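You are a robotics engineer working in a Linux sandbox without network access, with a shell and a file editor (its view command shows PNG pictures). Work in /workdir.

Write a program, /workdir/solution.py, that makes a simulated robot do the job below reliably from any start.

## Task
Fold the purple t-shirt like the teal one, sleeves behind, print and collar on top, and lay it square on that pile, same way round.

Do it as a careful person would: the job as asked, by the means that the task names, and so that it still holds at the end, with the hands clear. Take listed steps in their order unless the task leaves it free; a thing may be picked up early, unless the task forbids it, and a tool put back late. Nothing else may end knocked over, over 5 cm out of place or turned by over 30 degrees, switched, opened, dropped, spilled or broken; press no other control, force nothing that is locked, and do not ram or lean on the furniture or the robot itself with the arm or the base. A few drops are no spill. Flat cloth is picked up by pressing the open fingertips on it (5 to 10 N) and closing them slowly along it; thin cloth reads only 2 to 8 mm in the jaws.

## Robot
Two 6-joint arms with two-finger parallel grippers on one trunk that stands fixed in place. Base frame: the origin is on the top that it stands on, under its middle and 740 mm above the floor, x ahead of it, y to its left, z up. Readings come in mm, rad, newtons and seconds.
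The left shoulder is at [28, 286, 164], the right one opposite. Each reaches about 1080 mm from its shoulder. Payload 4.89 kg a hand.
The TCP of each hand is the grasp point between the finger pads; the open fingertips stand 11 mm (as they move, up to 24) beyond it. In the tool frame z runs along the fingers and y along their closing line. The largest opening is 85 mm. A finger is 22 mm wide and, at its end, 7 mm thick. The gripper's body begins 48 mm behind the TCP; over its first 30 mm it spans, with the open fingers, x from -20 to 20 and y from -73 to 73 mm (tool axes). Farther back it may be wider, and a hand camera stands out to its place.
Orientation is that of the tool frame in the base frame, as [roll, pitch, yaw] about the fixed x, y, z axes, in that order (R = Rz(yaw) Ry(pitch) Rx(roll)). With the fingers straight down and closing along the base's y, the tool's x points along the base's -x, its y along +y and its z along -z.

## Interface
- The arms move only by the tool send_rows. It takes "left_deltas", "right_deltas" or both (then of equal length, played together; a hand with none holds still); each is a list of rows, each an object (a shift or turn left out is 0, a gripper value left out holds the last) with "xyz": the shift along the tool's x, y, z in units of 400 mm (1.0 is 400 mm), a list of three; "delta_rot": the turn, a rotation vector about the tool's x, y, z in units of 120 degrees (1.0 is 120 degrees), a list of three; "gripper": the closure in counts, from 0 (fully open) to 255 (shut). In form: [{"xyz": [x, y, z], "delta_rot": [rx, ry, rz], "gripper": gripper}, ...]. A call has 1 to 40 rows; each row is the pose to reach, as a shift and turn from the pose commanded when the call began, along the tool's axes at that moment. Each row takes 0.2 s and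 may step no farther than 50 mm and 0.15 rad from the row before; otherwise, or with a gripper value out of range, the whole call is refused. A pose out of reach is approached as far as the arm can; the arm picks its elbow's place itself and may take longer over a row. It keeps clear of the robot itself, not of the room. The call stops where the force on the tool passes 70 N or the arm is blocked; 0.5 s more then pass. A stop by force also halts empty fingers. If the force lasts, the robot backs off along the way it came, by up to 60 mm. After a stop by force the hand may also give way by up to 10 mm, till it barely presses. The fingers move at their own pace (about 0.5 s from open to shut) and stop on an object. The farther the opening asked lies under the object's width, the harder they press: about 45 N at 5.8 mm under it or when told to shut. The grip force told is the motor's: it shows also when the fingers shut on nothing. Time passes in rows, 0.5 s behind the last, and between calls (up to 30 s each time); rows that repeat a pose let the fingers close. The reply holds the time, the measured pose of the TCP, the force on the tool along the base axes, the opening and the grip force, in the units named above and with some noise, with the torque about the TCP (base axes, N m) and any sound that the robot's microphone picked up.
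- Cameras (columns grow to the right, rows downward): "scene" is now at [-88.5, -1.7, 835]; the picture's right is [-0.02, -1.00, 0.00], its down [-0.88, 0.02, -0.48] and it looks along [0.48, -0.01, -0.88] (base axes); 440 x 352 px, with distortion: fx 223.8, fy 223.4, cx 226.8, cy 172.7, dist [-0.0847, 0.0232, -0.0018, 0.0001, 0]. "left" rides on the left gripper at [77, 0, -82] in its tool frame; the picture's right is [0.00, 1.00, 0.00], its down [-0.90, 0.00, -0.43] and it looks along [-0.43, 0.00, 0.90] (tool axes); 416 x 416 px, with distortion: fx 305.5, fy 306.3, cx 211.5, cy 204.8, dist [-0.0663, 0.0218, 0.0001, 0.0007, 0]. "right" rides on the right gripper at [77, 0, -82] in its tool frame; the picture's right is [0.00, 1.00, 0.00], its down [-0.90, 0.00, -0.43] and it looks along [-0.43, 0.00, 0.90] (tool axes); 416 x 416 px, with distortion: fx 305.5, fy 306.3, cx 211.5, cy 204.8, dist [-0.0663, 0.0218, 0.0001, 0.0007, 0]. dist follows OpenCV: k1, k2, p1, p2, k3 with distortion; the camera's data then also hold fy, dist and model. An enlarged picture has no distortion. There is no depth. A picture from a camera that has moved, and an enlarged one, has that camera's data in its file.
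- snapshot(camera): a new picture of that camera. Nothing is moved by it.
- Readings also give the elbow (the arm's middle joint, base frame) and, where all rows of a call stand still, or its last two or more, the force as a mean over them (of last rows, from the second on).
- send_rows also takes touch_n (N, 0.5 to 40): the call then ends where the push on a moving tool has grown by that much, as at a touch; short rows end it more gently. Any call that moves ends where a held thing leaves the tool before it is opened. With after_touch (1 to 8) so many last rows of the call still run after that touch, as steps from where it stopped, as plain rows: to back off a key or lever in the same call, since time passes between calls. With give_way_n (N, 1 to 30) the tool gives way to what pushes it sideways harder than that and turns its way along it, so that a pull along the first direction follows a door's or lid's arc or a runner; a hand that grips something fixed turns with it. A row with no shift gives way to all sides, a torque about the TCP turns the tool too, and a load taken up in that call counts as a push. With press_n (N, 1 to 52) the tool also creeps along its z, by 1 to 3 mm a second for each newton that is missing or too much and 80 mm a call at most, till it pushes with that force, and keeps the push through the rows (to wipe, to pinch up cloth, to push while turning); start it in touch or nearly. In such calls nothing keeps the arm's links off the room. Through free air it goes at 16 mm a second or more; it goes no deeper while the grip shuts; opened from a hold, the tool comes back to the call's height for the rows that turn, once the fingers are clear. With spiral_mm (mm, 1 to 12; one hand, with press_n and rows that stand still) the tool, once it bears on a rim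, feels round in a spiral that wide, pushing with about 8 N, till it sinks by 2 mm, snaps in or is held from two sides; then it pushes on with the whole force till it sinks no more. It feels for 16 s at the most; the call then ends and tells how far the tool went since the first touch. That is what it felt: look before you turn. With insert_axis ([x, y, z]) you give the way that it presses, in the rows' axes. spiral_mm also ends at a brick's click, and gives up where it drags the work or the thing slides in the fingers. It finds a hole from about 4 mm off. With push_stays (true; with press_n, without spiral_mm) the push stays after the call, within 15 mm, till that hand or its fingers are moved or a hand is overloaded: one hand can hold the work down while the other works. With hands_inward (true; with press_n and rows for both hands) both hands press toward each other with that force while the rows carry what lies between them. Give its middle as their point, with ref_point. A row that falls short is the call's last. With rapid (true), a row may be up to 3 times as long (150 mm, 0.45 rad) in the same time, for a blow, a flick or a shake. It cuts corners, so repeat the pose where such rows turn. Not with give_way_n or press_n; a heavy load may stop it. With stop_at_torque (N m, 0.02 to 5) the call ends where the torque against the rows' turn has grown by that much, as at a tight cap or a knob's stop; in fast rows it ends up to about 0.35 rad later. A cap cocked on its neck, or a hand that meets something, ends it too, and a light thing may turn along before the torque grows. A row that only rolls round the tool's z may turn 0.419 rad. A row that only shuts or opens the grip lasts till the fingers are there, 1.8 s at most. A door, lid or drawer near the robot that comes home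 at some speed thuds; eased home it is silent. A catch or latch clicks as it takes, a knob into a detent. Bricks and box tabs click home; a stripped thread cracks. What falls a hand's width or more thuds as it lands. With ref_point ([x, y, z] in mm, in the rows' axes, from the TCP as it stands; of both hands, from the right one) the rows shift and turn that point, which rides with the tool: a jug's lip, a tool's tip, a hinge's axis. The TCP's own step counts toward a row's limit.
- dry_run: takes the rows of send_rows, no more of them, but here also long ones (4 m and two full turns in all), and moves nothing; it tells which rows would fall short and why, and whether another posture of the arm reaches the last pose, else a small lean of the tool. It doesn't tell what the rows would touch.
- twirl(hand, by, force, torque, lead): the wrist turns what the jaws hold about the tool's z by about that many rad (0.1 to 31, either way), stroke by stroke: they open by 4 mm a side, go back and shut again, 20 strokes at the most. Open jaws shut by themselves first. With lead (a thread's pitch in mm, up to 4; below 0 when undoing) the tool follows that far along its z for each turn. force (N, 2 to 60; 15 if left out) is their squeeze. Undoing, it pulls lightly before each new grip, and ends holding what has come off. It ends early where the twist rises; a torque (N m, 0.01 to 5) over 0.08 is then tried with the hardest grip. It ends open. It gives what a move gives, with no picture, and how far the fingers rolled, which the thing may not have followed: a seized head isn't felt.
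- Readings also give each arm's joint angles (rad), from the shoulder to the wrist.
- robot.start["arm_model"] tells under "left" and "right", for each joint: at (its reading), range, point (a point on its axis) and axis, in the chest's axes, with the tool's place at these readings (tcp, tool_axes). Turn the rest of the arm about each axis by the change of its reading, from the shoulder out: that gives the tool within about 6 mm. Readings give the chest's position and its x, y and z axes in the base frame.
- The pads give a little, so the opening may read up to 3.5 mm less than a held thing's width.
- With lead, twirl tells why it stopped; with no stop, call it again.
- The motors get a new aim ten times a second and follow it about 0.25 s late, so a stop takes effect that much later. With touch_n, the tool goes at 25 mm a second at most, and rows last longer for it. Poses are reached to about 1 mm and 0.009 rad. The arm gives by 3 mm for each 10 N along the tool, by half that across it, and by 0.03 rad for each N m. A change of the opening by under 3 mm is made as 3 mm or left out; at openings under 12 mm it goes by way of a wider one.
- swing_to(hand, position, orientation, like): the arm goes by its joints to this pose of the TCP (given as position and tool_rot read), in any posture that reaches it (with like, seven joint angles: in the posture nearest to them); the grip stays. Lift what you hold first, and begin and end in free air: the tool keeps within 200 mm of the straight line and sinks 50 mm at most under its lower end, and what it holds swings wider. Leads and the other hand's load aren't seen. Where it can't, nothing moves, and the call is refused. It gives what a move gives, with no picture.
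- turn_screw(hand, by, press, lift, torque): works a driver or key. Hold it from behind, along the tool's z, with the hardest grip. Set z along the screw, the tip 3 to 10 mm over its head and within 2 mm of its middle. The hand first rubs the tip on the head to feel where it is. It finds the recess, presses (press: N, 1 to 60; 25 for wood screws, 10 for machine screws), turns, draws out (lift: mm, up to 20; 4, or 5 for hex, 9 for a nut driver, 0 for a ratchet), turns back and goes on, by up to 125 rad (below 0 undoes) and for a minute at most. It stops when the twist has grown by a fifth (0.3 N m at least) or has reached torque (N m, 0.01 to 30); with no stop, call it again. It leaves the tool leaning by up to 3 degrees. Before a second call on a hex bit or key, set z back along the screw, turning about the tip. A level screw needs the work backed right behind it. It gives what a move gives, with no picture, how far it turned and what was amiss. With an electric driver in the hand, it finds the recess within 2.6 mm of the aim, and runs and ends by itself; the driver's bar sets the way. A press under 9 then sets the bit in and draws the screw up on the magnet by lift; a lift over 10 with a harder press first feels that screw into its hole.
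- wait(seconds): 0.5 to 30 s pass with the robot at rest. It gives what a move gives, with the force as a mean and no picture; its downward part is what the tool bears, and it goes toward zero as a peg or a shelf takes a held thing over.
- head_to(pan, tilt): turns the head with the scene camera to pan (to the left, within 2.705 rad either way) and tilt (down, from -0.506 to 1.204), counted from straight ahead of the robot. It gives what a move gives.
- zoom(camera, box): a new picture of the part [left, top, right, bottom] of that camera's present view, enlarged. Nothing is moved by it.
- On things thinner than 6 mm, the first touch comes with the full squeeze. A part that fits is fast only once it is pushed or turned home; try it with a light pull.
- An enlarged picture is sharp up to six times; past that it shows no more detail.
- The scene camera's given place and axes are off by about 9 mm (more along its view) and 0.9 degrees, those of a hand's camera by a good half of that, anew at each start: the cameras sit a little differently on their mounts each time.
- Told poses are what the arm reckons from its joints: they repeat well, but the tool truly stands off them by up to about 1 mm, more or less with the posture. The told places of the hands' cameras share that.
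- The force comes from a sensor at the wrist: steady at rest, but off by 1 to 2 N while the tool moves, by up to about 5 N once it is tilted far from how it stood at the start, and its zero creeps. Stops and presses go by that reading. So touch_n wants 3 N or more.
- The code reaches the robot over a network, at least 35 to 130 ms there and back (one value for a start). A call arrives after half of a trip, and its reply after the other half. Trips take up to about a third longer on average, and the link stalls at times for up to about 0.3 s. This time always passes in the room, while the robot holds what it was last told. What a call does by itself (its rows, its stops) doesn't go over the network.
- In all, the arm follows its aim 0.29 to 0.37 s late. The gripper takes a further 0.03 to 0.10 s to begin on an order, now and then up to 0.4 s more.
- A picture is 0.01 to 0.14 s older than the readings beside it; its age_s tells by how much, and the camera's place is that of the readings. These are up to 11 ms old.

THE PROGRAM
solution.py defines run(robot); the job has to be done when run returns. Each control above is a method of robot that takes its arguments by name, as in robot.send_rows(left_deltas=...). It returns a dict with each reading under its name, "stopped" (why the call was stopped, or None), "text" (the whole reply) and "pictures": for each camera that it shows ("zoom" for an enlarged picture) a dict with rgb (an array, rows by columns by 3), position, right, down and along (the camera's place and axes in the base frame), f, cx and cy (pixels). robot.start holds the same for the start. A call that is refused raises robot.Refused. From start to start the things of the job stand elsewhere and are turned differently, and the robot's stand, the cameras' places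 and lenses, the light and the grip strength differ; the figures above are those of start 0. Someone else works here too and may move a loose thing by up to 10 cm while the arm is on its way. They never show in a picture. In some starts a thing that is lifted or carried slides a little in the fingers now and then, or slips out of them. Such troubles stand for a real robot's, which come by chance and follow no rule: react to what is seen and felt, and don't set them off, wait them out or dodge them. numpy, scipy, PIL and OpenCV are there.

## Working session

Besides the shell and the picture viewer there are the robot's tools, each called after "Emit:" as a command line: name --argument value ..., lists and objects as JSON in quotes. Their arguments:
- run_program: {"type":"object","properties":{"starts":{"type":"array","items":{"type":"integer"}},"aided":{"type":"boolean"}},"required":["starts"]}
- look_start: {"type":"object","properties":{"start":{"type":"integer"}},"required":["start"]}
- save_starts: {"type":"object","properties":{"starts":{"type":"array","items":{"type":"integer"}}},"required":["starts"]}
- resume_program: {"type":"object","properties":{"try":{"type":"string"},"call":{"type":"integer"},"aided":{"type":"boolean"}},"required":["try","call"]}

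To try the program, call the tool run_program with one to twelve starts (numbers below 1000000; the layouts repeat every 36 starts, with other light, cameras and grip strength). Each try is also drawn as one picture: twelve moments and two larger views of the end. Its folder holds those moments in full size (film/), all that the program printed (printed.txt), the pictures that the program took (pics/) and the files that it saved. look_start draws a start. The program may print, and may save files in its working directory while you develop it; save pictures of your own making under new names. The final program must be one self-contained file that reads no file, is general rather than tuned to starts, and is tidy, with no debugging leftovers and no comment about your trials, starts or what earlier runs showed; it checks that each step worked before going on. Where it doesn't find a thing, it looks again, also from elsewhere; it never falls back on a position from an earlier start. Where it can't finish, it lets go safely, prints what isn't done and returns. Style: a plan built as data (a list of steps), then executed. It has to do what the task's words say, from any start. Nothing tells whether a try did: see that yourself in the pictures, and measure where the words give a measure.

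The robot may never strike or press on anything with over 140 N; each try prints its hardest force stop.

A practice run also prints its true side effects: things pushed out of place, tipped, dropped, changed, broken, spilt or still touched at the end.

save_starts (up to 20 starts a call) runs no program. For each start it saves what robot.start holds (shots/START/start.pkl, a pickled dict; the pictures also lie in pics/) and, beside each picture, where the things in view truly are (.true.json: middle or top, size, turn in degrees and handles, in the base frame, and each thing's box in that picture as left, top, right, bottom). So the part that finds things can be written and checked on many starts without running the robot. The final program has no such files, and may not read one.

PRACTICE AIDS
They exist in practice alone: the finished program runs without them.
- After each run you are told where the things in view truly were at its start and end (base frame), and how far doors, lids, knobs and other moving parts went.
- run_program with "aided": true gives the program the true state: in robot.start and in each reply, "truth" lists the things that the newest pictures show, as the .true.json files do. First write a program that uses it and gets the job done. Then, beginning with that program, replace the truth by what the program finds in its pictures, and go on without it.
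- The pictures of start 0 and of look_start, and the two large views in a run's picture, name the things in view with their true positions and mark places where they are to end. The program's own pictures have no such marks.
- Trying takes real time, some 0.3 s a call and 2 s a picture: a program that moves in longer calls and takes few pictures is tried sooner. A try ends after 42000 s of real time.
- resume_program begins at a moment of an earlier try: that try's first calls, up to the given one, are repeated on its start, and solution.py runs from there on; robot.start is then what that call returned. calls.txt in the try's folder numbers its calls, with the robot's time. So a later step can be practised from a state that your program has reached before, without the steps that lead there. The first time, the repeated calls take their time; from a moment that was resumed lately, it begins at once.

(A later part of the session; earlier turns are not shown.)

```bash
cd /workdir && cp src/final_041.py solution.py && rm NOTE.txt && grep -n "^SETBACKS" solution.py
```

```text
1480:SETBACKS = 20
```

```bash
cd /workdir && cmp solution.py src/final_041.py && ls runs/044_start392 && ls runs/044_start392/pics | wc -l && cut -c1-110 runs/044_start392/calls.txt | awk '{print}' | grep -v dry_run | sed -n 60,125p
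```

```text
calls.txt
film
film.png
pics
printed.txt
solution.py
350
63 101.2 s zoom
64 101.3 s zoom
65 101.4 s zoom
66 101.5 s zoom
71 105.7 s send_rows
72 108.1 s send_rows
73 111.2 s send_rows
74 113.5 s send_rows
75 114.8 s send_rows
76 115.8 s send_rows
77 117.1 s send_rows
78 120.8 s send_rows
79 120.8 s zoom
80 121.0 s zoom
81 121.1 s zoom
82 121.2 s zoom
84 125.8 s send_rows
85 128.2 s send_rows
86 132.9 s send_rows
87 135.2 s send_rows
88 136.9 s send_rows
89 140.2 s send_rows
90 140.3 s zoom
91 140.4 s zoom
93 144.7 s send_rows
94 147.1 s send_rows
95 154.8 s send_rows
96 159.5 s send_rows
97 159.6 s snapshot
98 159.7 s snapshot
99 161.5 s send_rows
100 163.2 s send_rows
101 166.5 s send_rows
102 166.6 s zoom
103 166.7 s zoom
107 267.7 s zoom
108 267.8 s zoom
112 366.6 s zoom
113 366.7 s zoom
117 468.2 s zoom
118 468.3 s zoom
119 471.1 s send_rows
120 471.2 s snapshot
121 472.8 s send_rows
122 472.9 s snapshot
124 475.3 s send_rows
125 477.7 s send_rows
126 481.0 s send_rows
127 484.5 s send_rows
128 489.5 s send_rows
129 489.5 s snapshot
130 491.3 s send_rows
131 491.4 s snapshot
132 493.1 s send_rows
133 493.2 s snapshot
134 500.0 s send_rows
135 500.1 s snapshot
136 501.8 s send_rows
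137 501.9 s snapshot
138 503.7 s send_rows
139 503.7 s snapshot
140 508.5 s send_rows
141 508.6 s snapshot
142 510.3 s send_rows
143 510.4 s snapshot
144 512.1 s send_rows
```

View /workdir/runs/044_start392/film.png

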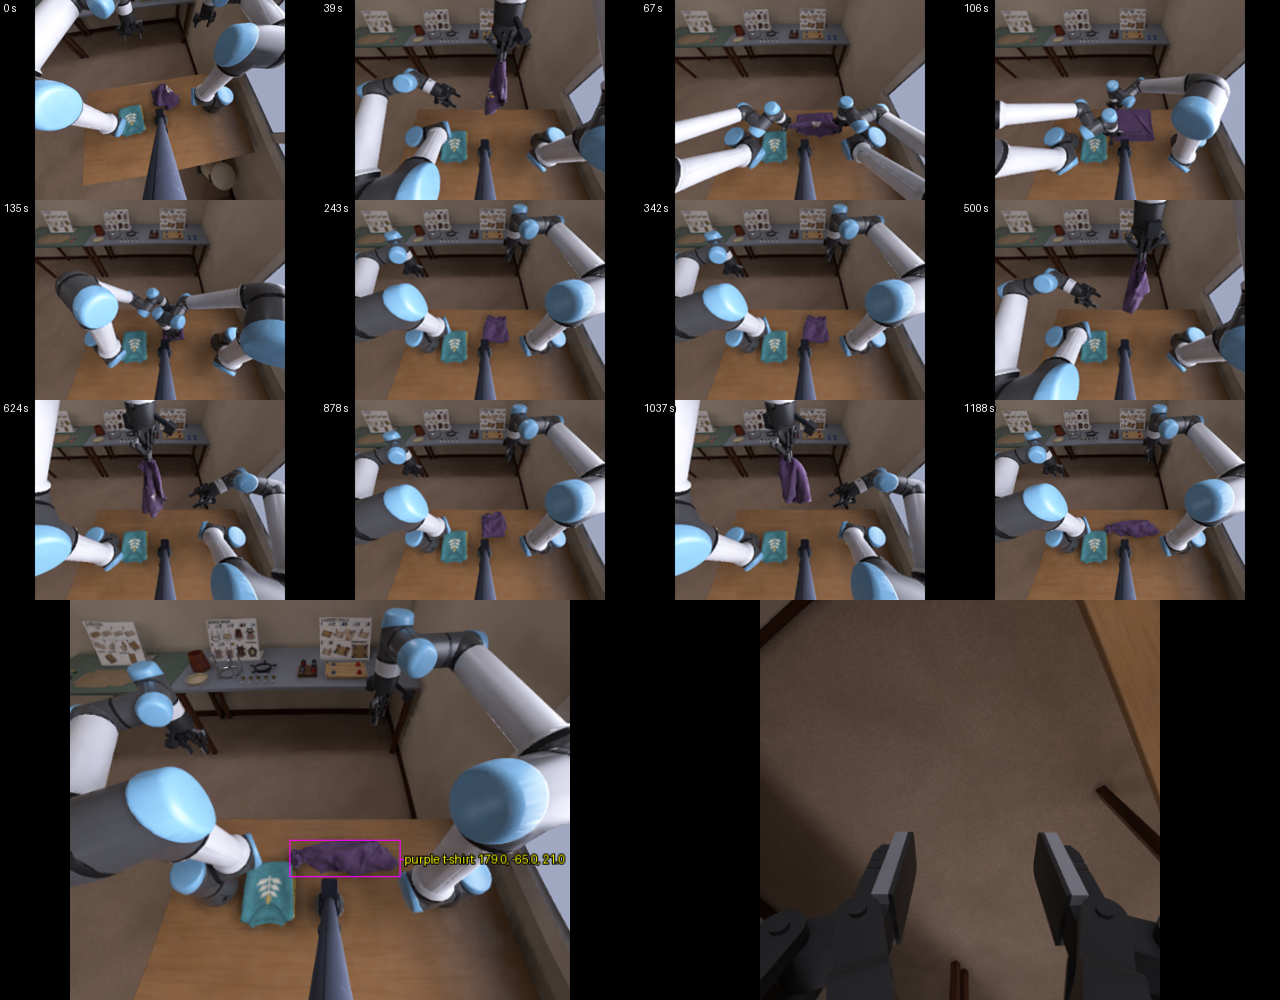

